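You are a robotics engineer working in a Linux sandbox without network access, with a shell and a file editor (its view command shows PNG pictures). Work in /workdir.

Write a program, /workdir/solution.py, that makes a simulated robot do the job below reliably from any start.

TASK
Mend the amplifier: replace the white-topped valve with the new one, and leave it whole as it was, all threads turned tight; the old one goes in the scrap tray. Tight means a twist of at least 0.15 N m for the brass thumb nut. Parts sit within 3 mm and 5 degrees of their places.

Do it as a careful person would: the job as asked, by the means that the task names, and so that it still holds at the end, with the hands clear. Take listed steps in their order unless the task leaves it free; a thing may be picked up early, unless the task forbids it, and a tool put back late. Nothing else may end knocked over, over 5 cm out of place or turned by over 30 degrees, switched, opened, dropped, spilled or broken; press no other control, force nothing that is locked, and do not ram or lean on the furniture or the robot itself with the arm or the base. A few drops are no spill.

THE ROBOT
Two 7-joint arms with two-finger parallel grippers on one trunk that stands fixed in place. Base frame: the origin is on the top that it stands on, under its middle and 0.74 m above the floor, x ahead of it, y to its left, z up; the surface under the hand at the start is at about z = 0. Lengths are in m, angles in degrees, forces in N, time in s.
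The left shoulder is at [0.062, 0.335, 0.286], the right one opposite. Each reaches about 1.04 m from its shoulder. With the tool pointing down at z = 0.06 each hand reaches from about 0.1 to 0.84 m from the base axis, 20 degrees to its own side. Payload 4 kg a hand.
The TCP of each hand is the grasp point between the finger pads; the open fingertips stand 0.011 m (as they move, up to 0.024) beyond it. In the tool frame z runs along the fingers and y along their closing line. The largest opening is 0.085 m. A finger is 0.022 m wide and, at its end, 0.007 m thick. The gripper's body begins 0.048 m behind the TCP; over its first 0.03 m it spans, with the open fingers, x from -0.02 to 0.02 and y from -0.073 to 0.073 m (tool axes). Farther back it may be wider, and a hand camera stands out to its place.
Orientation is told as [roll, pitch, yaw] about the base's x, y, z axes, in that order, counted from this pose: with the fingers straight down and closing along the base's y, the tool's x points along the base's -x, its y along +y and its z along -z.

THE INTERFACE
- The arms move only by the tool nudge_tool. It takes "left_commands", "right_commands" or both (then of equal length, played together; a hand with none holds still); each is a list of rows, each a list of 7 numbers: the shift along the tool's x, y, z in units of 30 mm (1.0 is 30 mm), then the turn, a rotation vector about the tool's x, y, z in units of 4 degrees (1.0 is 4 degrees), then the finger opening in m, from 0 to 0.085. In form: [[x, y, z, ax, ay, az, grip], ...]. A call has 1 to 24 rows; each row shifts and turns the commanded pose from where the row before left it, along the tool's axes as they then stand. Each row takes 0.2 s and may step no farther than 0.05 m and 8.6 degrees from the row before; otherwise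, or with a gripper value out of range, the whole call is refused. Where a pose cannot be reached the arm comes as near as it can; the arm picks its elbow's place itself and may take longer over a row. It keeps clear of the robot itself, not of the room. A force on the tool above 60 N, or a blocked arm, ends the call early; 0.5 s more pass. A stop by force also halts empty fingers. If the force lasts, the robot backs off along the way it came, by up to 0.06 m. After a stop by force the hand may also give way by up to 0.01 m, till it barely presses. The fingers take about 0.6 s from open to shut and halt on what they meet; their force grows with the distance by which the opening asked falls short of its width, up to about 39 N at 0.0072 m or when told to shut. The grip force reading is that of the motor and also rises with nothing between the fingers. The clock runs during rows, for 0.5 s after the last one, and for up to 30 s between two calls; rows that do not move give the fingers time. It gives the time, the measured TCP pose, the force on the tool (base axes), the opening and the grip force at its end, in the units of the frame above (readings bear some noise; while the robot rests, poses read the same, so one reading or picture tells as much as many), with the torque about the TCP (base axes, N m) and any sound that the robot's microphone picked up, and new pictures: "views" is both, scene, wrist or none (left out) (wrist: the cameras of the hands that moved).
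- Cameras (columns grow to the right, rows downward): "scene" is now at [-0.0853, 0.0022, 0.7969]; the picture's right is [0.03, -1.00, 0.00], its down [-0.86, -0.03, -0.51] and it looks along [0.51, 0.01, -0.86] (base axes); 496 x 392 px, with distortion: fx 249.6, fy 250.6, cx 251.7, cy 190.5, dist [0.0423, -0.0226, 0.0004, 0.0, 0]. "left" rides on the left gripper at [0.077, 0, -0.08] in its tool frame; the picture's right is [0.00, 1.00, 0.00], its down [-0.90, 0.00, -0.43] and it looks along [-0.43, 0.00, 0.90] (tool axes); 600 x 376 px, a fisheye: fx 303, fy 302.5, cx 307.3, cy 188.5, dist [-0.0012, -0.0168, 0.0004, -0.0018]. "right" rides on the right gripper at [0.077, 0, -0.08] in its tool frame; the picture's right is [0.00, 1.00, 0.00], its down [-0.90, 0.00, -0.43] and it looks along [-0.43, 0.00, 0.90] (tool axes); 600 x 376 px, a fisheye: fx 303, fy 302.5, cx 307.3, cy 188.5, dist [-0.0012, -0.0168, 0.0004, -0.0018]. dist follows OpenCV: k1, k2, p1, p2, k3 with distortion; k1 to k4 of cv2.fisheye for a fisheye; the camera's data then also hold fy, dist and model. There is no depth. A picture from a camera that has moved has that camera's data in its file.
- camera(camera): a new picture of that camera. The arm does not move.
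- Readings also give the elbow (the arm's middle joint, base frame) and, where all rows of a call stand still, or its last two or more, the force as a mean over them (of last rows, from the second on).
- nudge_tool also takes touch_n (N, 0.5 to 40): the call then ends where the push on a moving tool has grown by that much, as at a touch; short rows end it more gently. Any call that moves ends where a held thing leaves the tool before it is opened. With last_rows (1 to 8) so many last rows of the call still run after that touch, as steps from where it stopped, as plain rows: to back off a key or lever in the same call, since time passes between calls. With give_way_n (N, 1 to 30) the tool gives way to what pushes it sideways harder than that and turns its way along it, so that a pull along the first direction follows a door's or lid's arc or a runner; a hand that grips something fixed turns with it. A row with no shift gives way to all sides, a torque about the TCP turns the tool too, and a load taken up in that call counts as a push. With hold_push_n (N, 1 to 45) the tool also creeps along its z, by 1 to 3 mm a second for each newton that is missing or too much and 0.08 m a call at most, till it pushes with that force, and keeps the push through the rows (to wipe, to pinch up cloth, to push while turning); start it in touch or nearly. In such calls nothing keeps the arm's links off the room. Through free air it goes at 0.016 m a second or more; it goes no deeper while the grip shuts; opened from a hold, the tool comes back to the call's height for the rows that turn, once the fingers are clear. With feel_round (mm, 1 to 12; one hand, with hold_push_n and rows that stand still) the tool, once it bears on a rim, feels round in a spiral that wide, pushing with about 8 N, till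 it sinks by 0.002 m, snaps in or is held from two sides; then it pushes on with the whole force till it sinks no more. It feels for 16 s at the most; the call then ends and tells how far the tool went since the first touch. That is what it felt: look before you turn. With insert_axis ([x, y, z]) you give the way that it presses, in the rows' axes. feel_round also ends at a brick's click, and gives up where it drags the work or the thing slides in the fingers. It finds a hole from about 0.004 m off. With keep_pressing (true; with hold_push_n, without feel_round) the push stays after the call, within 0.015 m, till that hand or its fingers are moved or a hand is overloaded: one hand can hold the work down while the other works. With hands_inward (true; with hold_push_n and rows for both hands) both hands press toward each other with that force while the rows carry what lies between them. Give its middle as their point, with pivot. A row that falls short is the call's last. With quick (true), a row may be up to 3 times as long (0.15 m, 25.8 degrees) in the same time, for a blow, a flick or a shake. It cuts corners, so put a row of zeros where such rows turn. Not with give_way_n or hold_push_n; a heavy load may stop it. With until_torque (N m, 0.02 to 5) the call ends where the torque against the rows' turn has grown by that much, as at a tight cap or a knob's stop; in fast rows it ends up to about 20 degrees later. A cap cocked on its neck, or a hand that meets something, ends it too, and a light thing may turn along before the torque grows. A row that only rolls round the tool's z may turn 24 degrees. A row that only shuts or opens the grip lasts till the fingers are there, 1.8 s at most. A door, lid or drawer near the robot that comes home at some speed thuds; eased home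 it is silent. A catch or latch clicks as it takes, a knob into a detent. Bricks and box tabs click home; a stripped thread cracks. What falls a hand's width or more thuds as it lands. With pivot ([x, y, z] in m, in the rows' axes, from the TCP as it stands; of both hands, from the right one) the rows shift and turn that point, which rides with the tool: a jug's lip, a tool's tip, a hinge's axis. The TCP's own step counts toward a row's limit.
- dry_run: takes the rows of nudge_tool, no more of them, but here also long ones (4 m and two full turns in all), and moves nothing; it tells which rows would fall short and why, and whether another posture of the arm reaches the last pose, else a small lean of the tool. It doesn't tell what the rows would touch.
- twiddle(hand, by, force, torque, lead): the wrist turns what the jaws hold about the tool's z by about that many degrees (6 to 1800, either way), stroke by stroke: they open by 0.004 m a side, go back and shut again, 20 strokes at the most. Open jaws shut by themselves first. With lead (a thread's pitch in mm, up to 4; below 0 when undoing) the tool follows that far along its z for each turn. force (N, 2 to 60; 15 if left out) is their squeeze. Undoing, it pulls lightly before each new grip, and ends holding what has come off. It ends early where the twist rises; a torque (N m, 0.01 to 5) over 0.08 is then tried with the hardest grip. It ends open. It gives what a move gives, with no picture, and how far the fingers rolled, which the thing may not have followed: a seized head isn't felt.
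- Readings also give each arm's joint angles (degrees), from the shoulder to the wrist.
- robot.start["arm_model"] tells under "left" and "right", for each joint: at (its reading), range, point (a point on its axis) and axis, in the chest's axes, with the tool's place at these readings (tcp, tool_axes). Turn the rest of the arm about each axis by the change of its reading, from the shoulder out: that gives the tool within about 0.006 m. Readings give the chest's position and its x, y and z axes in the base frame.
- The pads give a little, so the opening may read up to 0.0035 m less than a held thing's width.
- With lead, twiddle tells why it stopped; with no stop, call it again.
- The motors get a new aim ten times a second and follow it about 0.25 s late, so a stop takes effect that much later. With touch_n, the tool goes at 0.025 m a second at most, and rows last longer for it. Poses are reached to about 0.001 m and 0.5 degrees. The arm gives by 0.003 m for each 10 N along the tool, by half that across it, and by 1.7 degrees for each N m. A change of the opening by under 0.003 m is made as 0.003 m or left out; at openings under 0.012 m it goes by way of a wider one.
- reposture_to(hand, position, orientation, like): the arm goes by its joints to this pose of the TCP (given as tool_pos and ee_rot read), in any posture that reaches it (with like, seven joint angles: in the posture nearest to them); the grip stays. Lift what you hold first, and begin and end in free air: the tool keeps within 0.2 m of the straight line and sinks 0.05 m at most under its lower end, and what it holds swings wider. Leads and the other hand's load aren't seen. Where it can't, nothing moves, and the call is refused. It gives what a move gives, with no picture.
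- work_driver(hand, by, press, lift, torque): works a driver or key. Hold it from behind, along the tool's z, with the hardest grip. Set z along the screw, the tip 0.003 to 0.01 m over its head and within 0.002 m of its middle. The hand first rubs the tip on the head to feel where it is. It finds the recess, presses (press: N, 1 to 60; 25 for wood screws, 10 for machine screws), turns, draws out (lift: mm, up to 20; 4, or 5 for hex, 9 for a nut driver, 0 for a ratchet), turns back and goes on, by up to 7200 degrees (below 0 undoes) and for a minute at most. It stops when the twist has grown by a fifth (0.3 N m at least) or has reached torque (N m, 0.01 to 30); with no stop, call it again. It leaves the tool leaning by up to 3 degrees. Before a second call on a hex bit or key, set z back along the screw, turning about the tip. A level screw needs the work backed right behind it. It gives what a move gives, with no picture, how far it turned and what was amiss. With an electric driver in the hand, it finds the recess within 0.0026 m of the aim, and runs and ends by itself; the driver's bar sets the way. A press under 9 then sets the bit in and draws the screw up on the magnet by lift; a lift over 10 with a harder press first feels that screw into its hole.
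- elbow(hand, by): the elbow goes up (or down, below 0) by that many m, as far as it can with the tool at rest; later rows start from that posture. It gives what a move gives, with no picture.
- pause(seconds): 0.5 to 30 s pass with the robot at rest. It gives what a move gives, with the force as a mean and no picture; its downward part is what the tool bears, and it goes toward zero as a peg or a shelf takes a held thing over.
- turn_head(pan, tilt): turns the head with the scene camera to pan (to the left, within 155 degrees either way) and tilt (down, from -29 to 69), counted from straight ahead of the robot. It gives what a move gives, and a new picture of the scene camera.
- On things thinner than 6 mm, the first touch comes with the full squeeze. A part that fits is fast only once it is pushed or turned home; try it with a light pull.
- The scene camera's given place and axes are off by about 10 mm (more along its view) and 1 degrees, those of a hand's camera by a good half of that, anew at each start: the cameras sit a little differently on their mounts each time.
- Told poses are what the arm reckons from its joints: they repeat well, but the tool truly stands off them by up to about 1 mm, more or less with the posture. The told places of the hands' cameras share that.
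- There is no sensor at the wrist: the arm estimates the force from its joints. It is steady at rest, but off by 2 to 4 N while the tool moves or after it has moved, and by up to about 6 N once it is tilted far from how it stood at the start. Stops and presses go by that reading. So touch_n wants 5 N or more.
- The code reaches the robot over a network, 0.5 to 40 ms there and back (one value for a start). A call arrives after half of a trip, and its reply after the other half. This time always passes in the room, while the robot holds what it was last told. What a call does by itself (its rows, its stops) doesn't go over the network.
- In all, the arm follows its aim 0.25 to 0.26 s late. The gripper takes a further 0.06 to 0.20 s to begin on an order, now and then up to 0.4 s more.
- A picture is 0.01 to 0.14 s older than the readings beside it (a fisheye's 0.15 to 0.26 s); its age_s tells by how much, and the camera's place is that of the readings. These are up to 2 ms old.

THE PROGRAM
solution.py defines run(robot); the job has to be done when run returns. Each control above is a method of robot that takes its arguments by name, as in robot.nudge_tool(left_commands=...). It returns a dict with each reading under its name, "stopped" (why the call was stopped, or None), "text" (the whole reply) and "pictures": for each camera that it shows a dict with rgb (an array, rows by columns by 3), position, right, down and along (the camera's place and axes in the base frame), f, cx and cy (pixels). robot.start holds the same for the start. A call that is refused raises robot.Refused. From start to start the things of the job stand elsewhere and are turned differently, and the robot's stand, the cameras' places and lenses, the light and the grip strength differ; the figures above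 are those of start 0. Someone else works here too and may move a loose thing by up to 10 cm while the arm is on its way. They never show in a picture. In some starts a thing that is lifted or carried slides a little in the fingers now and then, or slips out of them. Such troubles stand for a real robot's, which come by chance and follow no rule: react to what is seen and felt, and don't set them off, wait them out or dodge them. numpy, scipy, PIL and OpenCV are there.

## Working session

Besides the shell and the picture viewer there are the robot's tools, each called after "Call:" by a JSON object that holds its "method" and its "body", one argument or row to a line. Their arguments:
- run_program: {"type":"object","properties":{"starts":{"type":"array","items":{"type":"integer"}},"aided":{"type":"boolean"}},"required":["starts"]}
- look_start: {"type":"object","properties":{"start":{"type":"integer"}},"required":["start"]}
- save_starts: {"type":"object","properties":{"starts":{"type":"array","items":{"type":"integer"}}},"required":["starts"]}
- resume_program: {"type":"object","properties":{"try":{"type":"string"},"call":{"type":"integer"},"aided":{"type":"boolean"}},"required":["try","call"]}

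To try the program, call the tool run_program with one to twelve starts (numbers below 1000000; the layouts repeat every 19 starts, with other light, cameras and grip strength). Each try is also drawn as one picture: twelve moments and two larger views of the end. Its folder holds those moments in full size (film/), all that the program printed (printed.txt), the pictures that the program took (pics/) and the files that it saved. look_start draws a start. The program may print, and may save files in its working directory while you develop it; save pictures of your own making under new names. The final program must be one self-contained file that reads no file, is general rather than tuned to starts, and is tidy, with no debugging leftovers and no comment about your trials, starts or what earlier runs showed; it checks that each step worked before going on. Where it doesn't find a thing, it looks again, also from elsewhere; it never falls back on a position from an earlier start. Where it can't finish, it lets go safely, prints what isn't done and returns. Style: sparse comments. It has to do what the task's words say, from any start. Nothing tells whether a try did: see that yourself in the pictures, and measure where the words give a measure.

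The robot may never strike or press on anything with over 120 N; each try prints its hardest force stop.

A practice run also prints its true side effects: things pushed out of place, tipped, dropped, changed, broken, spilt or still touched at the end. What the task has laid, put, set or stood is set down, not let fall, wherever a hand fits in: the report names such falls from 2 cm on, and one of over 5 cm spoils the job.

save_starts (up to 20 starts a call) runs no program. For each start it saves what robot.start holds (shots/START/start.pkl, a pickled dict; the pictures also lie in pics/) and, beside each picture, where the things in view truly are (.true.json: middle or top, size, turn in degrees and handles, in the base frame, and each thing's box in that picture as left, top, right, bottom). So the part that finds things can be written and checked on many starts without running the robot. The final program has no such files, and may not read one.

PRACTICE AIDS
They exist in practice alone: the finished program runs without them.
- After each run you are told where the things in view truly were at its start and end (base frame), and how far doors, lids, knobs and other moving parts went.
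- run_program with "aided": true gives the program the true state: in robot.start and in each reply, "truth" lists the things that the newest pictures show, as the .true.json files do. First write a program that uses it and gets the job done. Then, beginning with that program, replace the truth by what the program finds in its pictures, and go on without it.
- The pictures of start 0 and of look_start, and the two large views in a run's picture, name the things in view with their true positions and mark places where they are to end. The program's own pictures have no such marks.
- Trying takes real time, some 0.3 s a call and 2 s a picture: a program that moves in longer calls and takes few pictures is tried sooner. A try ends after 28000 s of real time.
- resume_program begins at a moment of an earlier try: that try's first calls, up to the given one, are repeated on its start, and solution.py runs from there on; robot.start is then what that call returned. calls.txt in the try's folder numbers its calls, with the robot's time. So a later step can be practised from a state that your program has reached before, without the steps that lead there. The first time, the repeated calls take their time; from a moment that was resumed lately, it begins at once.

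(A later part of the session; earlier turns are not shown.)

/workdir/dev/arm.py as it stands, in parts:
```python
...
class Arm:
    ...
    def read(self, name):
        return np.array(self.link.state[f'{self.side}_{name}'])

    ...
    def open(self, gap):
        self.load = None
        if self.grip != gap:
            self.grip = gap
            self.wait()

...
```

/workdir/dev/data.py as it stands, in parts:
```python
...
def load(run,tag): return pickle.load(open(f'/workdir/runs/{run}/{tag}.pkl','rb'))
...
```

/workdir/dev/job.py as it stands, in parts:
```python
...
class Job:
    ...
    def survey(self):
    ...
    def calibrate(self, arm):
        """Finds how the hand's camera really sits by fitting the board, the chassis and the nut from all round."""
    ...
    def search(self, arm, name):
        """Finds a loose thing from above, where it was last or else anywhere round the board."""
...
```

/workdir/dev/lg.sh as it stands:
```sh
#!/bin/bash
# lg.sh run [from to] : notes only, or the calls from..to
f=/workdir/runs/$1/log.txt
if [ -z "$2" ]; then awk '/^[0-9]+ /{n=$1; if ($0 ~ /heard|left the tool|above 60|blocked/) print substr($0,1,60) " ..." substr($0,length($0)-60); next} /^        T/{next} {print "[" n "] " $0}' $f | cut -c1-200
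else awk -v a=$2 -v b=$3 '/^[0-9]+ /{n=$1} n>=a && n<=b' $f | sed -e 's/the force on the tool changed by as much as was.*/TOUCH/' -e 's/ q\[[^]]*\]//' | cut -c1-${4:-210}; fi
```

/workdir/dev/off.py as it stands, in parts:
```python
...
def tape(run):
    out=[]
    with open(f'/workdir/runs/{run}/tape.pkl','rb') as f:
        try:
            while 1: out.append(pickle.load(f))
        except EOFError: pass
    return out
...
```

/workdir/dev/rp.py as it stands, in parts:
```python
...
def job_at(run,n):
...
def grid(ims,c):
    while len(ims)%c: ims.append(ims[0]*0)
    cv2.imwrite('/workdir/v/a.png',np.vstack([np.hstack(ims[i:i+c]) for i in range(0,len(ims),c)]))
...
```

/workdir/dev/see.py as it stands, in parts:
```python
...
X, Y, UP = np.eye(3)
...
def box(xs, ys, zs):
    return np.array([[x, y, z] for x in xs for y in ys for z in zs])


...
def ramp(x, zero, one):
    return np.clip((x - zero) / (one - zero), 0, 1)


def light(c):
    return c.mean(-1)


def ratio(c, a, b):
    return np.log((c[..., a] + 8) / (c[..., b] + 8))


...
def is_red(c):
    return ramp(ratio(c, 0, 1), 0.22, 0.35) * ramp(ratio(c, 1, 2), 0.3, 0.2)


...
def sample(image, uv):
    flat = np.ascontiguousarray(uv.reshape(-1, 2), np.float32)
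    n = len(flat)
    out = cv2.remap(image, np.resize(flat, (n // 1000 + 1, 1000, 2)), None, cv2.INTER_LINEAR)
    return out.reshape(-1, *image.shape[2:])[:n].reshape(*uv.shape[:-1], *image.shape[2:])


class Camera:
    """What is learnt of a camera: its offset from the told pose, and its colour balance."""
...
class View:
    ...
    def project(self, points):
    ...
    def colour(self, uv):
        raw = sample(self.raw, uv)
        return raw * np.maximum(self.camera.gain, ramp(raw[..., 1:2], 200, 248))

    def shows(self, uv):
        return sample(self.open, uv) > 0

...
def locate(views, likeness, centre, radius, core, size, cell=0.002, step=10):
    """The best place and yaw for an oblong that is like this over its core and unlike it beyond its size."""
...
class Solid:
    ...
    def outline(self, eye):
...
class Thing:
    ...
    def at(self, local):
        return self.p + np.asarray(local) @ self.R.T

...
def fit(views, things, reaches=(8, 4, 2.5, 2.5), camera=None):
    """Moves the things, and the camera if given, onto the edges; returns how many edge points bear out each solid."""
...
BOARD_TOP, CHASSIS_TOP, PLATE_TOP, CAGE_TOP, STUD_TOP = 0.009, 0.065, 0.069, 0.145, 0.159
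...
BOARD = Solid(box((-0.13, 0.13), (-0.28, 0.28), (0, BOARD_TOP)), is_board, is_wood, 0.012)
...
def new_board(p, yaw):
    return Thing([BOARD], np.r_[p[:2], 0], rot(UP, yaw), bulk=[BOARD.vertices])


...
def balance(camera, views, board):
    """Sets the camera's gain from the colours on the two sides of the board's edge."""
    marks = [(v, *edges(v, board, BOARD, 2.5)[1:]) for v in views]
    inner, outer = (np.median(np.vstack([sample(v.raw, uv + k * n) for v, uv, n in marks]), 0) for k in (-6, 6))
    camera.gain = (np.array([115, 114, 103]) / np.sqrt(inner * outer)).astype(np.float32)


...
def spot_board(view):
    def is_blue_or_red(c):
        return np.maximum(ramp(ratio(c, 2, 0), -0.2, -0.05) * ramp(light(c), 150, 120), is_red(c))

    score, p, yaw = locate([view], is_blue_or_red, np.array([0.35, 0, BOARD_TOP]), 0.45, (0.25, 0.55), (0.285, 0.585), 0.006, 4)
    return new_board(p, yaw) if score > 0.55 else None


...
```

Call:
{"method": "run_program", "body": {
  "starts": [169,170,171,172,173,174,175,176,177,178,179,184],
  "aided": true
}}

```text
start 169: the program ran to its end; ended at 971 s after 448 calls; force stops 0; side effects: none; picture: runs/101_start169/film.png
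truly, at the start (base frame, m): black valve cage middle [0.321, -0.01, 0.105], turned -90.0 degrees; valve middle [0.321, 0.024, 0.097], turned -90.0 degrees; valve middle [0.186, -0.245, 0.015], turned 157.0 degrees; brass thumb nut middle [0.321, -0.01, 0.152], turned -90.0 degrees; white-topped valve middle [0.321, -0.044, 0.097], turned -90.0 degrees; scrap tray top [0.285, 0.195, 0.013], turned -90.0 degrees; valve amplifier middle [0.349, -0.01, 0.084], turned -90.0 degrees; scrap tray middle [0.285, 0.195, 0.021], turned -90.0 degrees; blue parts board middle [0.345, -0.01, 0.013], turned -90.0 degrees; amplifier leaflet middle [0.596, -0.003, 0.133], turned -89.0 degrees
truly, at the end (base frame, m): black valve cage middle [0.32, -0.01, 0.105], turned -90.0 degrees; valve middle [0.321, 0.024, 0.097], turned -90.0 degrees; valve middle [0.321, -0.044, 0.097], turned -89.0 degrees; brass thumb nut middle [0.321, -0.01, 0.151], turned 98.0 degrees; white-topped valve middle [0.287, 0.194, 0.028], turned 16.0 degrees; scrap tray top [0.285, 0.195, 0.013], turned -90.0 degrees; valve amplifier middle [0.349, -0.01, 0.084], turned -90.0 degrees; blue parts board middle [0.345, -0.01, 0.013], turned -90.0 degrees; amplifier leaflet middle [0.596, -0.003, 0.133], turned -89.0 degrees; scrap tray middle [0.285, 0.195, 0.021], turned -90.0 degrees
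Done.

start 170: the program ran to its end; ended at 928 s after 424 calls; force stops 0; side effects: none; picture: runs/101_start170/film.png
truly, at the start (base frame, m): black valve cage middle [0.221, -0.01, 0.105], turned -90.0 degrees; valve middle [0.221, 0.024, 0.097], turned -90.0 degrees; valve middle [0.248, -0.221, 0.025], turned 68.0 degrees; brass thumb nut middle [0.221, -0.01, 0.152], turned -90.0 degrees; white-topped valve middle [0.221, -0.044, 0.097], turned -90.0 degrees; scrap tray top [0.185, 0.195, 0.013], turned -90.0 degrees; amplifier leaflet middle [0.49, -0.036, 0.133], turned -91.0 degrees; valve amplifier middle [0.249, -0.01, 0.084], turned -90.0 degrees
truly, at the end (base frame, m): black valve cage middle [0.222, -0.009, 0.105], turned -90.0 degrees; valve middle [0.221, 0.024, 0.097], turned -90.0 degrees; valve middle [0.221, -0.044, 0.097], turned -89.0 degrees; brass thumb nut middle [0.221, -0.01, 0.151], turned 110.0 degrees; white-topped valve middle [0.185, 0.191, 0.028], turned 15.0 degrees; scrap tray top [0.185, 0.195, 0.013], turned -90.0 degrees; valve amplifier middle [0.249, -0.01, 0.084], turned -90.0 degrees; blue parts board middle [0.245, -0.01, 0.013], turned -90.0 degrees; amplifier leaflet middle [0.49, -0.036, 0.133], turned -91.0 degrees; scrap tray middle [0.185, 0.195, 0.021], turned -90.0 degrees
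refit_nut: the nut is not where it was
Done.

start 171: the program ran to its end; ended at 933 s after 426 calls; force stops 0; side effects: none; picture: runs/101_start171/film.png
truly, at the start (base frame, m): black valve cage middle [0.321, -0.01, 0.105], turned -90.0 degrees; valve middle [0.321, 0.024, 0.097], turned -90.0 degrees; valve middle [0.323, -0.225, 0.025], turned 68.0 degrees; brass thumb nut middle [0.321, -0.01, 0.152], turned -90.0 degrees; white-topped valve middle [0.321, -0.044, 0.097], turned -90.0 degrees; scrap tray top [0.285, 0.195, 0.013], turned -90.0 degrees; valve amplifier middle [0.349, -0.01, 0.084], turned -90.0 degrees; amplifier leaflet middle [0.6, -0.034, 0.133], turned -88.0 degrees; blue parts board middle [0.345, -0.01, 0.013], turned -90.0 degrees; scrap tray middle [0.285, 0.195, 0.021], turned -90.0 degrees
truly, at the end (base frame, m): black valve cage middle [0.322, -0.01, 0.105], turned -90.0 degrees; valve middle [0.321, 0.024, 0.097], turned -90.0 degrees; valve middle [0.321, -0.044, 0.097], turned -91.0 degrees; brass thumb nut middle [0.321, -0.01, 0.151], turned 20.0 degrees; white-topped valve middle [0.282, 0.191, 0.028], turned 16.0 degrees; scrap tray top [0.285, 0.195, 0.013], turned -90.0 degrees; valve amplifier middle [0.349, -0.01, 0.084], turned -90.0 degrees; blue parts board middle [0.345, -0.01, 0.013], turned -90.0 degrees; amplifier leaflet middle [0.6, -0.034, 0.133], turned -88.0 degrees; scrap tray middle [0.285, 0.195, 0.021], turned -90.0 degrees
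remove_nut: the nut slipped out of the left hand
Done.

start 172: the program ran to its end; ended at 546 s after 307 calls; force stops 0; side effects: none; picture: runs/101_start172/film.png
truly, at the start (base frame, m): black valve cage middle [0.321, 0.09, 0.105], turned -90.0 degrees; valve middle [0.321, 0.124, 0.097], turned -90.0 degrees; valve middle [0.269, -0.175, 0.025], turned 51.0 degrees; brass thumb nut middle [0.321, 0.09, 0.152], turned -90.0 degrees; white-topped valve middle [0.321, 0.056, 0.097], turned -90.0 degrees; scrap tray top [0.285, 0.295, 0.013], turned -90.0 degrees; valve amplifier middle [0.349, 0.09, 0.084], turned -90.0 degrees; blue parts board middle [0.345, 0.09, 0.013], turned -90.0 degrees; amplifier leaflet middle [0.607, 0.081, 0.133], turned -92.0 degrees; scrap tray middle [0.285, 0.295, 0.021], turned -90.0 degrees
truly, at the end (base frame, m): black valve cage middle [0.321, 0.09, 0.105], turned -90.0 degrees; valve middle [0.321, 0.124, 0.097], turned -90.0 degrees; valve middle [0.269, -0.175, 0.025], turned 51.0 degrees; brass thumb nut middle [0.321, 0.09, 0.152], turned -90.0 degrees; white-topped valve middle [0.321, 0.056, 0.097], turned -90.0 degrees; scrap tray top [0.285, 0.295, 0.013], turned -90.0 degrees
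  return _methods._mean(a, axis=axis, dtype=dtype,
  ret = um.true_divide(
survey: the amplifier was not found
survey: the amplifier was not found
survey: the amplifier was not found
survey: the amplifier was not found
survey: the amplifier was not found
survey: the amplifier was not found
Not done: survey, remove nut, remove cage, scrap old valve, fit new valve, square new valve, refit cage, refit nut, withdraw

start 173: the program ran to its end; ended at 1000 s after 470 calls; force stops 0; side effects: none; picture: runs/101_start173/film.png
truly, at the start (base frame, m): black valve cage middle [0.271, 0.04, 0.105], turned -90.0 degrees; valve middle [0.271, 0.074, 0.097], turned -90.0 degrees; valve middle [0.218, -0.234, 0.024], turned -22.0 degrees; brass thumb nut middle [0.271, 0.04, 0.152], turned -90.0 degrees; white-topped valve middle [0.271, 0.006, 0.097], turned -90.0 degrees; scrap tray top [0.235, 0.245, 0.013], turned -90.0 degrees; valve amplifier middle [0.299, 0.04, 0.084], turned -90.0 degrees; amplifier leaflet middle [0.553, 0.056, 0.133], turned -94.0 degrees; scrap tray middle [0.235, 0.245, 0.021], turned -90.0 degrees; blue parts board middle [0.295, 0.04, 0.013], turned -90.0 degrees
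truly, at the end (base frame, m): black valve cage middle [0.272, 0.04, 0.105], turned -90.0 degrees; valve middle [0.272, 0.074, 0.097], turned -90.0 degrees; valve middle [0.272, 0.006, 0.097], turned -88.0 degrees; brass thumb nut middle [0.272, 0.04, 0.151], turned 104.0 degrees; white-topped valve middle [0.232, 0.241, 0.028], turned 16.0 degrees; scrap tray top [0.235, 0.245, 0.013], turned -90.0 degrees; valve amplifier middle [0.3, 0.04, 0.084], turned -90.0 degrees; blue parts board middle [0.295, 0.04, 0.013], turned -90.0 degrees; amplifier leaflet middle [0.553, 0.056, 0.133], turned -94.0 degrees; scrap tray middle [0.235, 0.245, 0.021], turned -90.0 degrees
refit_cage: the fingers met something beside the cage
Done.

start 174: the program ran to its end; ended at 915 s after 410 calls; force stops 0; side effects: none; picture: runs/101_start174/film.png
truly, at the start (base frame, m): black valve cage middle [0.221, -0.01, 0.105], turned -90.0 degrees; valve middle [0.221, 0.024, 0.097], turned -90.0 degrees; valve middle [0.182, -0.313, 0.019], turned -12.0 degrees; brass thumb nut middle [0.221, -0.01, 0.152], turned -90.0 degrees; white-topped valve middle [0.221, -0.044, 0.097], turned -90.0 degrees; scrap tray top [0.185, 0.195, 0.013], turned -90.0 degrees; amplifier leaflet middle [0.498, -0.012, 0.133], turned -91.0 degrees; valve amplifier middle [0.249, -0.01, 0.084], turned -90.0 degrees
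truly, at the end (base frame, m): black valve cage middle [0.22, -0.011, 0.105], turned -90.0 degrees; valve middle [0.221, 0.024, 0.097], turned -90.0 degrees; valve middle [0.221, -0.044, 0.097], turned -89.0 degrees; brass thumb nut middle [0.221, -0.01, 0.151], turned 92.0 degrees; white-topped valve middle [0.182, 0.192, 0.028], turned 17.0 degrees; scrap tray top [0.185, 0.195, 0.013], turned -90.0 degrees; valve amplifier middle [0.249, -0.01, 0.084], turned -90.0 degrees; blue parts board middle [0.245, -0.01, 0.013], turned -90.0 degrees; amplifier leaflet middle [0.498, -0.012, 0.133], turned -91.0 degrees; scrap tray middle [0.185, 0.195, 0.021], turned -90.0 degrees
Done.

start 175: the program ran to its end; ended at 1077 s after 517 calls; force stops 0; side effects: none; picture: runs/101_start175/film.png
truly, at the start (base frame, m): black valve cage middle [0.321, -0.01, 0.105], turned -90.0 degrees; valve middle [0.321, 0.024, 0.097], turned -90.0 degrees; valve middle [0.152, -0.24, 0.015], turned 26.0 degrees; brass thumb nut middle [0.321, -0.01, 0.152], turned -90.0 degrees; white-topped valve middle [0.321, -0.044, 0.097], turned -90.0 degrees; scrap tray top [0.285, 0.195, 0.013], turned -90.0 degrees; amplifier leaflet middle [0.611, -0.092, 0.133], turned -90.0 degrees; scrap tray middle [0.285, 0.195, 0.021], turned -90.0 degrees; valve amplifier middle [0.349, -0.01, 0.084], turned -90.0 degrees; blue parts board middle [0.345, -0.01, 0.013], turned -90.0 degrees
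truly, at the end (base frame, m): black valve cage middle [0.32, -0.01, 0.105], turned -90.0 degrees; valve middle [0.321, 0.024, 0.097], turned -90.0 degrees; valve middle [0.321, -0.044, 0.097], turned -93.0 degrees; brass thumb nut middle [0.321, -0.01, 0.151], turned -43.0 degrees; white-topped valve middle [0.283, 0.195, 0.028], turned 16.0 degrees; scrap tray top [0.285, 0.195, 0.013], turned -90.0 degrees; valve amplifier middle [0.349, -0.01, 0.084], turned -90.0 degrees; blue parts board middle [0.345, -0.01, 0.013], turned -90.0 degrees; scrap tray middle [0.285, 0.195, 0.021], turned -90.0 degrees; amplifier leaflet middle [0.611, -0.092, 0.133], turned -90.0 degrees
remove_nut: the nut slipped out of the left hand
remove_nut: the nut slipped out of the left hand
refit_nut: the nut slipped out of the left hand
Done.

start 176: the program ran to its end; ended at 937 s after 432 calls; force stops 0; side effects: none; picture: runs/101_start176/film.png
truly, at the start (base frame, m): black valve cage middle [0.321, -0.01, 0.105], turned -90.0 degrees; valve middle [0.321, 0.024, 0.097], turned -90.0 degrees; valve middle [0.185, -0.227, 0.015], turned -24.0 degrees; brass thumb nut middle [0.321, -0.01, 0.152], turned -90.0 degrees; white-topped valve middle [0.321, -0.044, 0.097], turned -90.0 degrees; scrap tray top [0.285, 0.195, 0.013], turned -90.0 degrees; valve amplifier middle [0.349, -0.01, 0.084], turned -90.0 degrees; blue parts board middle [0.345, -0.01, 0.013], turned -90.0 degrees; amplifier leaflet middle [0.603, -0.002, 0.133], turned -89.0 degrees; scrap tray middle [0.285, 0.195, 0.021], turned -90.0 degrees
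truly, at the end (base frame, m): black valve cage middle [0.322, -0.01, 0.105], turned -90.0 degrees; valve middle [0.321, 0.024, 0.097], turned -90.0 degrees; valve middle [0.321, -0.044, 0.097], turned -89.0 degrees; brass thumb nut middle [0.321, -0.01, 0.151], turned 104.0 degrees; white-topped valve middle [0.281, 0.192, 0.028], turned 4.0 degrees; scrap tray top [0.285, 0.195, 0.013], turned -90.0 degrees; valve amplifier middle [0.349, -0.01, 0.084], turned -90.0 degrees; blue parts board middle [0.345, -0.01, 0.013], turned -90.0 degrees; amplifier leaflet middle [0.603, -0.002, 0.133], turned -89.0 degrees; scrap tray middle [0.285, 0.195, 0.021], turned -90.0 degrees
remove_cage: the cage slipped out of the left hand
refit_cage: the fingers met something beside the cage
Done.

start 177: the program ran to its end; ended at 892 s after 405 calls; force stops 0; side effects: none; picture: runs/101_start177/film.png
truly, at the start (base frame, m): black valve cage middle [0.221, -0.01, 0.105], turned -90.0 degrees; valve middle [0.221, 0.024, 0.097], turned -90.0 degrees; valve middle [0.278, -0.212, 0.025], turned -137.0 degrees; brass thumb nut middle [0.221, -0.01, 0.152], turned -90.0 degrees; white-topped valve middle [0.221, -0.044, 0.097], turned -90.0 degrees; scrap tray top [0.185, 0.195, 0.013], turned -90.0 degrees; amplifier leaflet middle [0.501, -0.008, 0.133], turned -91.0 degrees; valve amplifier middle [0.249, -0.01, 0.084], turned -90.0 degrees; blue parts board middle [0.245, -0.01, 0.013], turned -90.0 degrees; scrap tray middle [0.185, 0.195, 0.021], turned -90.0 degrees
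truly, at the end (base frame, m): black valve cage middle [0.222, -0.009, 0.105], turned -91.0 degrees; valve middle [0.221, 0.024, 0.097], turned -90.0 degrees; valve middle [0.221, -0.044, 0.097], turned -92.0 degrees; brass thumb nut middle [0.221, -0.01, 0.151], turned 91.0 degrees; white-topped valve middle [0.185, 0.194, 0.028], turned 16.0 degrees; scrap tray top [0.185, 0.195, 0.013], turned -90.0 degrees; valve amplifier middle [0.249, -0.01, 0.084], turned -90.0 degrees; blue parts board middle [0.245, -0.01, 0.013], turned -90.0 degrees; amplifier leaflet middle [0.501, -0.008, 0.133], turned -91.0 degrees; scrap tray middle [0.185, 0.195, 0.021], turned -90.0 degrees
Done.

start 178: the program ran to its end; ended at 1048 s after 490 calls; force stops 0; side effects: none; picture: runs/101_start178/film.png
truly, at the start (base frame, m): black valve cage middle [0.271, 0.04, 0.105], turned -90.0 degrees; valve middle [0.271, 0.074, 0.097], turned -90.0 degrees; valve middle [0.177, -0.204, 0.025], turned -57.0 degrees; brass thumb nut middle [0.271, 0.04, 0.152], turned -90.0 degrees; white-topped valve middle [0.271, 0.006, 0.097], turned -90.0 degrees; scrap tray top [0.235, 0.245, 0.013], turned -90.0 degrees; valve amplifier middle [0.299, 0.04, 0.084], turned -90.0 degrees; amplifier leaflet middle [0.563, 0.015, 0.133], turned -91.0 degrees; scrap tray middle [0.235, 0.245, 0.021], turned -90.0 degrees; blue parts board middle [0.295, 0.04, 0.013], turned -90.0 degrees
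truly, at the end (base frame, m): black valve cage middle [0.27, 0.04, 0.105], turned -90.0 degrees; valve middle [0.271, 0.074, 0.097], turned -90.0 degrees; valve middle [0.271, 0.006, 0.097], turned -89.0 degrees; brass thumb nut middle [0.271, 0.04, 0.151], turned 165.0 degrees; white-topped valve middle [0.236, 0.244, 0.028], turned 17.0 degrees; scrap tray top [0.235, 0.245, 0.013], turned -90.0 degrees; valve amplifier middle [0.299, 0.04, 0.084], turned -90.0 degrees; blue parts board middle [0.295, 0.04, 0.013], turned -90.0 degrees; scrap tray middle [0.235, 0.245, 0.021], turned -90.0 degrees; amplifier leaflet middle [0.563, 0.015, 0.133], turned -91.0 degrees
remove_nut: the nut slipped out of the left hand
remove_nut: the nut slipped out of the left hand
refit_cage: the fingers met something beside the cage
Done.

start 179: the program ran to its end; ended at 956 s after 440 calls; force stops 0; side effects: none; picture: runs/101_start179/film.png
truly, at the start (base frame, m): black valve cage middle [0.271, 0.04, 0.105], turned -90.0 degrees; valve middle [0.271, 0.074, 0.097], turned -90.0 degrees; valve middle [0.155, -0.219, 0.021], turned 139.0 degrees; brass thumb nut middle [0.271, 0.04, 0.152], turned -90.0 degrees; white-topped valve middle [0.271, 0.006, 0.097], turned -90.0 degrees; scrap tray top [0.235, 0.245, 0.013], turned -90.0 degrees; valve amplifier middle [0.299, 0.04, 0.084], turned -90.0 degrees; amplifier leaflet middle [0.552, 0.061, 0.133], turned -92.0 degrees; scrap tray middle [0.235, 0.245, 0.021], turned -90.0 degrees; blue parts board middle [0.295, 0.04, 0.013], turned -90.0 degrees
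truly, at the end (base frame, m): black valve cage middle [0.272, 0.04, 0.105], turned -90.0 degrees; valve middle [0.271, 0.074, 0.097], turned -90.0 degrees; valve middle [0.271, 0.006, 0.097], turned -90.0 degrees; brass thumb nut middle [0.271, 0.04, 0.151], turned 92.0 degrees; white-topped valve middle [0.235, 0.243, 0.028], turned 16.0 degrees; scrap tray top [0.235, 0.245, 0.013], turned -90.0 degrees; valve amplifier middle [0.299, 0.04, 0.084], turned -90.0 degrees; blue parts board middle [0.295, 0.04, 0.013], turned -90.0 degrees; amplifier leaflet middle [0.552, 0.061, 0.133], turned -92.0 degrees; scrap tray middle [0.235, 0.245, 0.021], turned -90.0 degrees
refit_cage: the fingers met something beside the cage
Done.

start 184: the program ran to its end; ended at 1017 s after 479 calls; force stops 0; side effects: none; picture: runs/101_start184/film.png
truly, at the start (base frame, m): black valve cage middle [0.271, -0.11, 0.105], turned -90.0 degrees; valve middle [0.271, -0.076, 0.097], turned -90.0 degrees; valve middle [0.292, -0.354, 0.025], turned -152.0 degrees; brass thumb nut middle [0.271, -0.11, 0.152], turned -90.0 degrees; white-topped valve middle [0.271, -0.144, 0.097], turned -90.0 degrees; scrap tray top [0.235, 0.095, 0.013], turned -90.0 degrees; valve amplifier middle [0.299, -0.11, 0.084], turned -90.0 degrees; amplifier leaflet middle [0.546, -0.141, 0.133], turned -88.0 degrees
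truly, at the end (base frame, m): black valve cage middle [0.271, -0.111, 0.105], turned -89.0 degrees; valve middle [0.271, -0.077, 0.097], turned -90.0 degrees; valve middle [0.271, -0.145, 0.097], turned -89.0 degrees; brass thumb nut middle [0.271, -0.111, 0.151], turned 121.0 degrees; white-topped valve middle [0.234, 0.094, 0.028], turned 16.0 degrees; scrap tray top [0.235, 0.094, 0.013], turned -90.0 degrees; valve amplifier middle [0.299, -0.111, 0.084], turned -90.0 degrees; blue parts board middle [0.295, -0.111, 0.013], turned -90.0 degrees; amplifier leaflet middle [0.546, -0.141, 0.133], turned -88.0 degrees; scrap tray middle [0.235, 0.094, 0.021], turned -90.0 degrees
remove_nut: the nut slipped out of the left hand
remove_nut: the nut slipped out of the left hand
Done.
```

```bash
cd /workdir && dev/lg.sh 101_start172 | head -30; dev/lg.sh 101_start172 1 50 170 | grep -v "picture" | head -40; ls runs/101_start172/pics | head -20
```

```text
[25] best [0.3497 0.0898 0.0325 0.1026] [0.36 0.36 0.15]
[25] calibrate [540, 400, 2, 135] [0.3211 0.0897 0.    ] 0.014450657900496051 [0.321  0.0893 0.145 ] [ 0.      0.0094 -0.0058  0.0041 -0.0004  0.0013]
[49] best [0.3496 0.0898 0.0325 0.0145] [0.]
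[49] TROUBLE the amplifier was not found
[76] best [0.3499 0.0897 0.0325 0.0714] [0.36 0.36 0.13]
[76] calibrate [542, 404, 0, 133] [0.3212 0.0897 0.    ] 0.060631764535713006 [0.3208 0.0891 0.145 ] [-0.0001  0.0093 -0.0059  0.0037  0.0003  0.0005]
[100] best [0.3497 0.0897 0.0325 0.0606] [0.]
[100] TROUBLE the amplifier was not found
[127] best [0.3498 0.0898 0.0325 0.0669] [0.37 0.37 0.13]
[127] calibrate [542, 411, 0, 134] [0.3212 0.0898 0.    ] 0.0467051001563083 [0.3208 0.0892 0.145 ] [-0.0003  0.0093 -0.0059  0.0037  0.0006  0.0004]
[151] best [0.3497 0.0898 0.0325 0.0467] [0.]
[151] TROUBLE the amplifier was not found
[178] best [0.3497 0.0898 0.0325 0.0326] [0.38 0.38 0.14]
[178] calibrate [543, 427, 0, 141] [0.321  0.0898 0.    ] 0.011715136981696921 [0.3208 0.0893 0.145 ] [-0.0003  0.0092 -0.0059  0.0031  0.0005  0.001 ]
[202] best [0.3495 0.0898 0.0325 0.0117] [0.]
[202] TROUBLE the amplifier was not found
[229] best [0.3498 0.0898 0.0325 0.1023] [0.36 0.36 0.36]
[229] calibrate [543, 403, 0, 130] [0.3211 0.0897 0.    ] 0.07593564263022987 [0.3208 0.0891 0.145 ] [-0.0003  0.0092 -0.0058  0.0032  0.0007 -0.0003]
[253] best [0.3496 0.0897 0.0325 0.0759] [0.]
[253] TROUBLE the amplifier was not found
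[280] best [0.3497 0.0899 0.0325 0.0251] [0.36 0.36 0.13]
[280] calibrate [537, 409, 0, 133] [0.3211 0.0899 0.    ] -0.0011039201608125716 [0.3206 0.0894 0.145 ] [-0.0003  0.0093 -0.0059  0.0036  0.0005  0.0012]
[304] best [ 0.3496  0.0899  0.0325 -0.0011] [0.]
[304] TROUBLE the amplifier was not found
[307] cpu 80.501149243
1 1.7 survey.move L2  [299.5,301.8,339.8] [0.3,-0.2,0.0] F[-0.4,-0.1,-0.2] g85.3 
2 3.2 survey.move R4  [299.3,-150.5,339.6] [0.1,0.0,0.0] F[0.1,-0.5,-2.0] g85.3 
3 6.3 survey.use.park.swing L {'like': '[50,-3,0,108,0,75,136]'} [239.6,113.2,315.2] [0.1,0.1,-5.4] F[-2.0,0.3,-0.4] g85.3 
4 9.6 survey.use.park.swing L {'like': '[20,-28,0,48,0,105,135]'} [213.3,273.1,775.4] [-45.1,-35.5,39.7] F[-1.3,-2.0,1.1] g85.3 
5 13.4 survey.calibrate.cross.travel R16  [322.5,95.9,280.2] [0.0,0.1,-121.2] F[0.0,0.9,-1.6] g85.3 
8 18.6 survey.calibrate.cross.travel R18  [322.9,95.5,221.7] [0.0,-0.1,14.0] F[1.2,1.3,-1.3] g85.3 
11 22.3 survey.calibrate.cross.travel R11  [326.7,215.4,260.4] [-0.2,-0.1,-70.7] F[-0.8,1.1,-1.0] g85.3 
14 25.4 survey.calibrate.cross.travel R7  [318.4,-24.7,260.8] [0.1,-0.1,-84.4] F[-0.4,0.8,-0.9] g85.3 
17 29.1 survey.calibrate.cross.travel R11  [322.0,95.3,220.7] [0.1,-0.1,-166.1] F[1.3,1.0,-2.3] g85.3 
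20 33.2 survey.calibrate.cross.travel R13  [318.4,-24.2,261.4] [-0.2,-0.1,95.5] F[0.7,1.9,-0.9] g85.3 
23 36.2 survey.calibrate.cross.travel R7  [326.9,215.5,261.6] [0.1,0.0,109.1] F[0.5,2.0,-0.4] g85.3 
best [0.3497 0.0898 0.0325 0.1026] [0.36 0.36 0.15]
calibrate [540, 400, 2, 135] [0.3211 0.0897 0.    ] 0.014450657900496051 [0.321  0.0893 0.145 ] [ 0.      0.0094 -0.0058  0.0041 -0.0004  0.0013]
26 47.5 survey.use.park.swing R {'like': '[50,-3,0,108,0,75,-124]'} [239.5,-114.0,314.6] [-0.2,0.0,106.2] F[-0.2,1.3,-0.5] g85.3 
27 50.8 survey.use.park.swing R {'like': '[20,-28,0,48,0,105,-124]'} [212.6,-272.4,775.1] [-49.7,-27.1,88.8] F[0.2,3.4,1.6] g85.3 
28 54.5 survey.calibrate.cross.swing L {'like': '[50,-3,0,108,0,75,74]'} [239.7,113.2,314.9] [0.0,0.1,55.7] F[-0.2,-1.2,-0.5] g85.3 
29 57.2 survey.calibrate.cross.travel L11  [321.2,90.4,279.9] [-0.1,-0.1,137.2] F[-1.4,-0.4,-1.1] g85.3 
32 62.4 survey.calibrate.cross.travel L18  [321.2,90.3,220.6] [0.2,0.0,2.1] F[-2.4,0.2,-1.7] g85.3 
35 66.7 survey.calibrate.cross.travel L14  [322.0,210.1,261.4] [0.0,-0.2,109.9] F[-1.4,0.6,-2.0] g85.3 
38 70.4 survey.calibrate.cross.travel L7  [321.2,-29.5,260.8] [0.1,0.0,80.4] F[-0.8,1.0,0.1] g85.3 
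41 75.5 survey.calibrate.cross.travel L14  [321.6,89.6,220.3] [0.0,0.0,-178.0] F[-0.6,-1.4,-1.9] g85.3 
44 79.3 survey.calibrate.cross.travel L11  [321.5,-29.9,259.2] [0.1,0.4,-99.4] F[-1.5,0.9,-2.2] g85.3 
47 82.4 survey.calibrate.cross.travel L7  [320.2,210.5,259.6] [0.1,-0.2,-70.0] F[-1.2,0.3,-0.1] g85.3 
best [0.3496 0.0898 0.0325 0.0145] [0.]
TROUBLE the amplifier was not found
50 90.9 recover L4  [320.8,210.2,310.2] [0.2,-0.1,-70.1] F[-1.9,0.2,-3.4] g85.3 
000_left.json
000_left.png
000_right.json
000_right.png
000_scene.json
000_scene.png
009_right.json
009_right.png
013_right.json
013_right.png
016_right.json
016_right.png
020_right.json
020_right.png
023_right.json
023_right.png
027_right.json
027_right.png
030_right.json
030_right.png
```

```bash
cd /workdir && cat > /tmp/t2.py <<'E'
exec(open('/workdir/dev/rp.py').read())
t=tape('101_start172')
ims=[]
for n in (7,16,31,34,40,46):
    side=t[n][1]['camera']; ims.append(t[n][2]['pictures'][side]['rgb'][...,::-1].copy())
grid(ims,3)
j=job_at('101_start172',26)
V=[View(t[n][2]['pictures']['left'],Camera()) for n in range(31,50,3)]
for v in V[:3]:
    print([v.colour(v.project(j.board.at(p)[None]))[0].round() for p in ([0.08,0.2,0.009],[0.08,-0.2,0.009],[-0.1,0,0.009],[-0.16,0,0],[-0.16,0.1,0],[0.0,0.09,0.065])])
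E
python /tmp/t2.py
```

```text
[array([107.,  99., 106.], dtype=float32), array([0., 0., 0.], dtype=float32), array([135., 110.,  98.], dtype=float32), array([255., 197., 138.], dtype=float32), array([254., 193., 133.], dtype=float32), array([217., 133., 116.], dtype=float32)]
[array([107.,  99., 105.], dtype=float32), array([84., 78., 84.], dtype=float32), array([100.,  91.,  95.], dtype=float32), array([0., 0., 0.], dtype=float32), array([255., 195., 138.], dtype=float32), array([77., 62., 55.], dtype=float32)]
[array([83., 77., 83.], dtype=float32), array([0., 0., 0.], dtype=float32), array([97., 88., 93.], dtype=float32), array([255., 186., 131.], dtype=float32), array([253., 184., 129.], dtype=float32), array([189., 106.,  92.], dtype=float32)]
```

View /workdir/v/a.png

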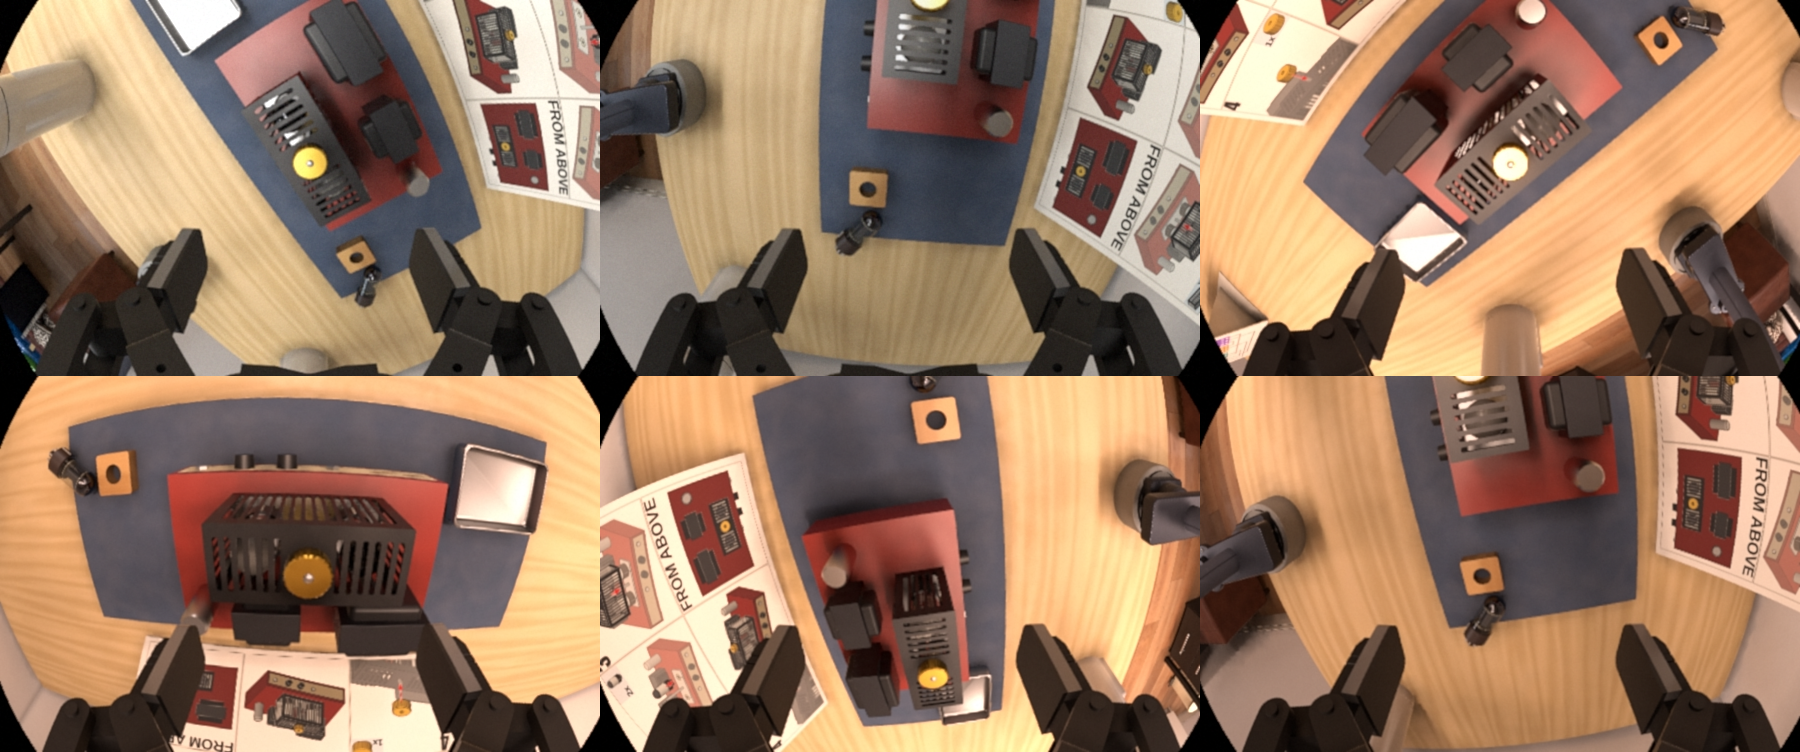

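```bash
cd /workdir && ls shots | wc -l && cat > /tmp/t3.py <<'E'
exec(open('/workdir/dev/rp.py').read())
import re
def rough(views,board,inset):
    ring=BOARD.outline(UP)[0]; ring[:,2]=BOARD_TOP
    half=BOARD.vertices.max(0)
    out=[]
    for d in (-inset,inset):
        pts=board.at(ring*(1+d*(X+Y)/half))
        out.append(np.median(np.vstack([sample(v.raw,v.project(pts))[v.shows(v.project(pts))] for v in views]),0))
    return np.array([115,114,103])/np.sqrt(out[0]*out[1]),out
rows=[]
for run in sys.argv[1:]:
    run=run.split('/')[-1]
    t=tape(run)
    b0=spot_board(View(t[0]['pictures']['scene'],Camera()))
    L=open(f'/workdir/runs/{run}/log.txt').read().split('\n')
    for side in 'RL':
        ns=[int(l.split()[0]) for l in L if re.match(r'\d+  survey.calibrate.picture '+side,l)][:7]
        cam=Camera(); V=[View(t[n][2]['pictures'][t[n][1]['camera']],cam) for n in ns]
        b=new_board(b0.p,b0.yaw)
        g0,io=rough(V,b,0.025); cam.gain=g0.astype(np.float32)
        fit(V,[b],(30,20,10,5),cam); balance(cam,V,b); g1=cam.gain
        sup=fit(V,[b],(10,5,3),cam)[BOARD]; balance(cam,V,b); g2=cam.gain
        g3=rough(V,b,0.006)[0]
        print(run,side,'gain',g2.round(2),'rough/g',(g0/g2).round(2),'ring/g',(g3/g2).round(2),sup,'raw b/r',round(float(ratio(io[0],2,0)),2),flush=True)
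E
(python /tmp/t3.py runs/101_* runs/100_* > /tmp/o1 2>&1 &  python /tmp/t3.py runs/099_* runs/091_* > /tmp/o2 2>&1; wait); cat /tmp/o1 /tmp/o2 | sort -k18 -n -t' ' | awk '{print $NF, $0}' | sort -n | cut -d' ' -f2- | (head -8; echo ...; tail -6)
```

```text
39
099_start147 R gain [0.98 1.01 0.99] rough/g [0.93 1.04 1.08] ring/g [1.09 1.11 1.11] 323 raw b/r -0.17
101_start172 L gain [0.75 0.91 0.97] rough/g [0.99 1.01 1.04] ring/g [1.03 1.04 1.06] 581 raw b/r -0.08
099_start151 R gain [1.09 1.05 0.97] rough/g [0.86 0.94 1.02] ring/g [1.04 1.04 1.04] 603 raw b/r -0.0
099_start152 R gain [0.95 1.01 1.1 ] rough/g [0.97 1.   1.02] ring/g [1.02 1.03 1.04] 599 raw b/r 0.01
091_start137 R gain [0.9  1.03 1.01] rough/g [0.96 0.97 0.98] ring/g [1.03 1.04 1.04] 631 raw b/r 0.02
091_start144 R gain [0.98 1.08 1.1 ] rough/g [0.98 0.99 1.01] ring/g [1.02 1.02 1.03] 618 raw b/r 0.03
099_start147 L gain [0.93 0.97 0.95] rough/g [0.94 0.99 1.03] ring/g [1.02 1.03 1.02] 547 raw b/r 0.03
100_start165 L gain [0.86 0.93 0.98] rough/g [1.01 1.   0.99] ring/g [1.04 1.06 1.07] 516 raw b/r 0.03
...
091_start142 R gain [0.95 0.92 0.86] rough/g [0.99 0.98 0.97] ring/g [1.04 1.05 1.05] 574 raw b/r 0.28
101_start171 R gain [1.04 0.99 0.9 ] rough/g [0.99 1.   1.01] ring/g [1.02 1.03 1.03] 614 raw b/r 0.28
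101_start184 R gain [1.08 1.07 0.98] rough/g [0.99 1.01 1.01] ring/g [1.03 1.04 1.03] 573 raw b/r 0.28
091_start135 L gain [1.06 1.05 0.97] rough/g [0.99 1.   1.01] ring/g [1.01 1.02 1.02] 586 raw b/r 0.29
101_start174 L gain [0.87 0.86 0.78] rough/g [1.01 1.01 1.02] ring/g [1.04 1.05 1.05] 535 raw b/r 0.29
091_start139 L gain [1.   0.99 0.89] rough/g [1.01 0.99 0.98] ring/g [1.03 1.04 1.04] 526 raw b/r 0.33
```

```bash
cd /workdir && python - <<'E'
import re,numpy as np
L=[l for l in open('/tmp/o1').read().split('\n')+open('/tmp/o2').read().split('\n') if 'ring/g' in l and 'start147 R' not in l]
g=lambda k:np.array([[float(x) for x in re.search(k+r' \[([^\]]*)\]',l)[1].split()] for l in L])
for k in ('gain','rough/g','ring/g'):
    a=g(k); print(k,len(a),a.mean(0).round(3),a.std(0).round(3),a.min(0),a.max(0),'b/r',np.log(a[:,2]/a[:,0]).std().round(3))
print(sorted(int(l.split()[-4]) for l in L)[:8])
E
cat > /tmp/t4.py <<'E'
exec(open('/workdir/dev/rp.py').read())
out=[]
for f in sorted(glob.glob('/workdir/runs/[01][02579][012569]_start*/tape.pkl')):
    run=f.split('/')[-2]
    if run[:3] not in ('026','052','075','091','099','100','101'): continue
    st=pickle.load(open(f,'rb'))
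    v=View(st['pictures']['scene'],Camera())
    def like(c): return np.maximum(ramp(ratio(c, 2, 0), -0.2, -0.05) * ramp(light(c), 150, 120), is_red(c))
    score,p,yaw=locate([v], like, np.array([0.35, 0, BOARD_TOP]), 0.45, (0.25, 0.55), (0.285, 0.585), 0.006, 4)
    b=new_board(p,yaw); c=np.median(v.colour(v.project(b.at(box((0.03,0.06,0.09),(-0.25,-0.2,0.2,0.25),(0.009,))))),0)
    w=np.median(v.colour(v.project(b.at(box((-0.16,-0.18),(-0.2,-0.1,0,0.1,0.2),(0.0,))))),0)
    out.append((round(float(score),2),run,yaw,round(float(ratio(c,2,0)),2),round(float(light(c))),round(float(ratio(w,2,0)),2),round(float(light(w)))))
for o in sorted(out)[:6]: print(o)
a=np.array([o[3:] for o in out]); print(len(a),a.min(0),a.mean(0),a.max(0),a.std(0))
E
python /tmp/t4.py
```

```text
gain 95 [0.958 0.989 0.966] [0.108 0.109 0.12 ] [0.71 0.7  0.65] [1.33 1.36 1.34] b/r 0.079
rough/g 95 [0.992 1.003 1.011] [0.031 0.03  0.031] [0.86 0.92 0.95] [1.19 1.16 1.11] b/r 0.03
ring/g 95 [1.032 1.038 1.044] [0.012 0.013 0.017] [1.01 1.01 1.02] [1.08 1.08 1.12] b/r 0.009
[500, 516, 524, 526, 530, 531, 532, 532]
(0.7, '075_start123', np.int64(2), 0.06, 79, -0.61, 168)
(0.7, '100_start167', np.int64(2), 0.11, 68, -0.58, 148)
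(0.71, '052_start112', np.int64(-2), 0.14, 71, -0.54, 153)
(0.72, '026_start108', np.int64(-2), 0.08, 66, -0.58, 143)
(0.72, '052_start117', np.int64(-2), 0.11, 77, -0.57, 162)
(0.72, '075_start122', np.int64(2), 0.17, 84, -0.49, 175)
84 [  0.06  52.    -0.61 118.  ] [  0.2386  78.369   -0.4343 162.9048] [  0.44 100.    -0.24 201.  ] [ 0.0669 11.2987  0.065  19.5562]
```

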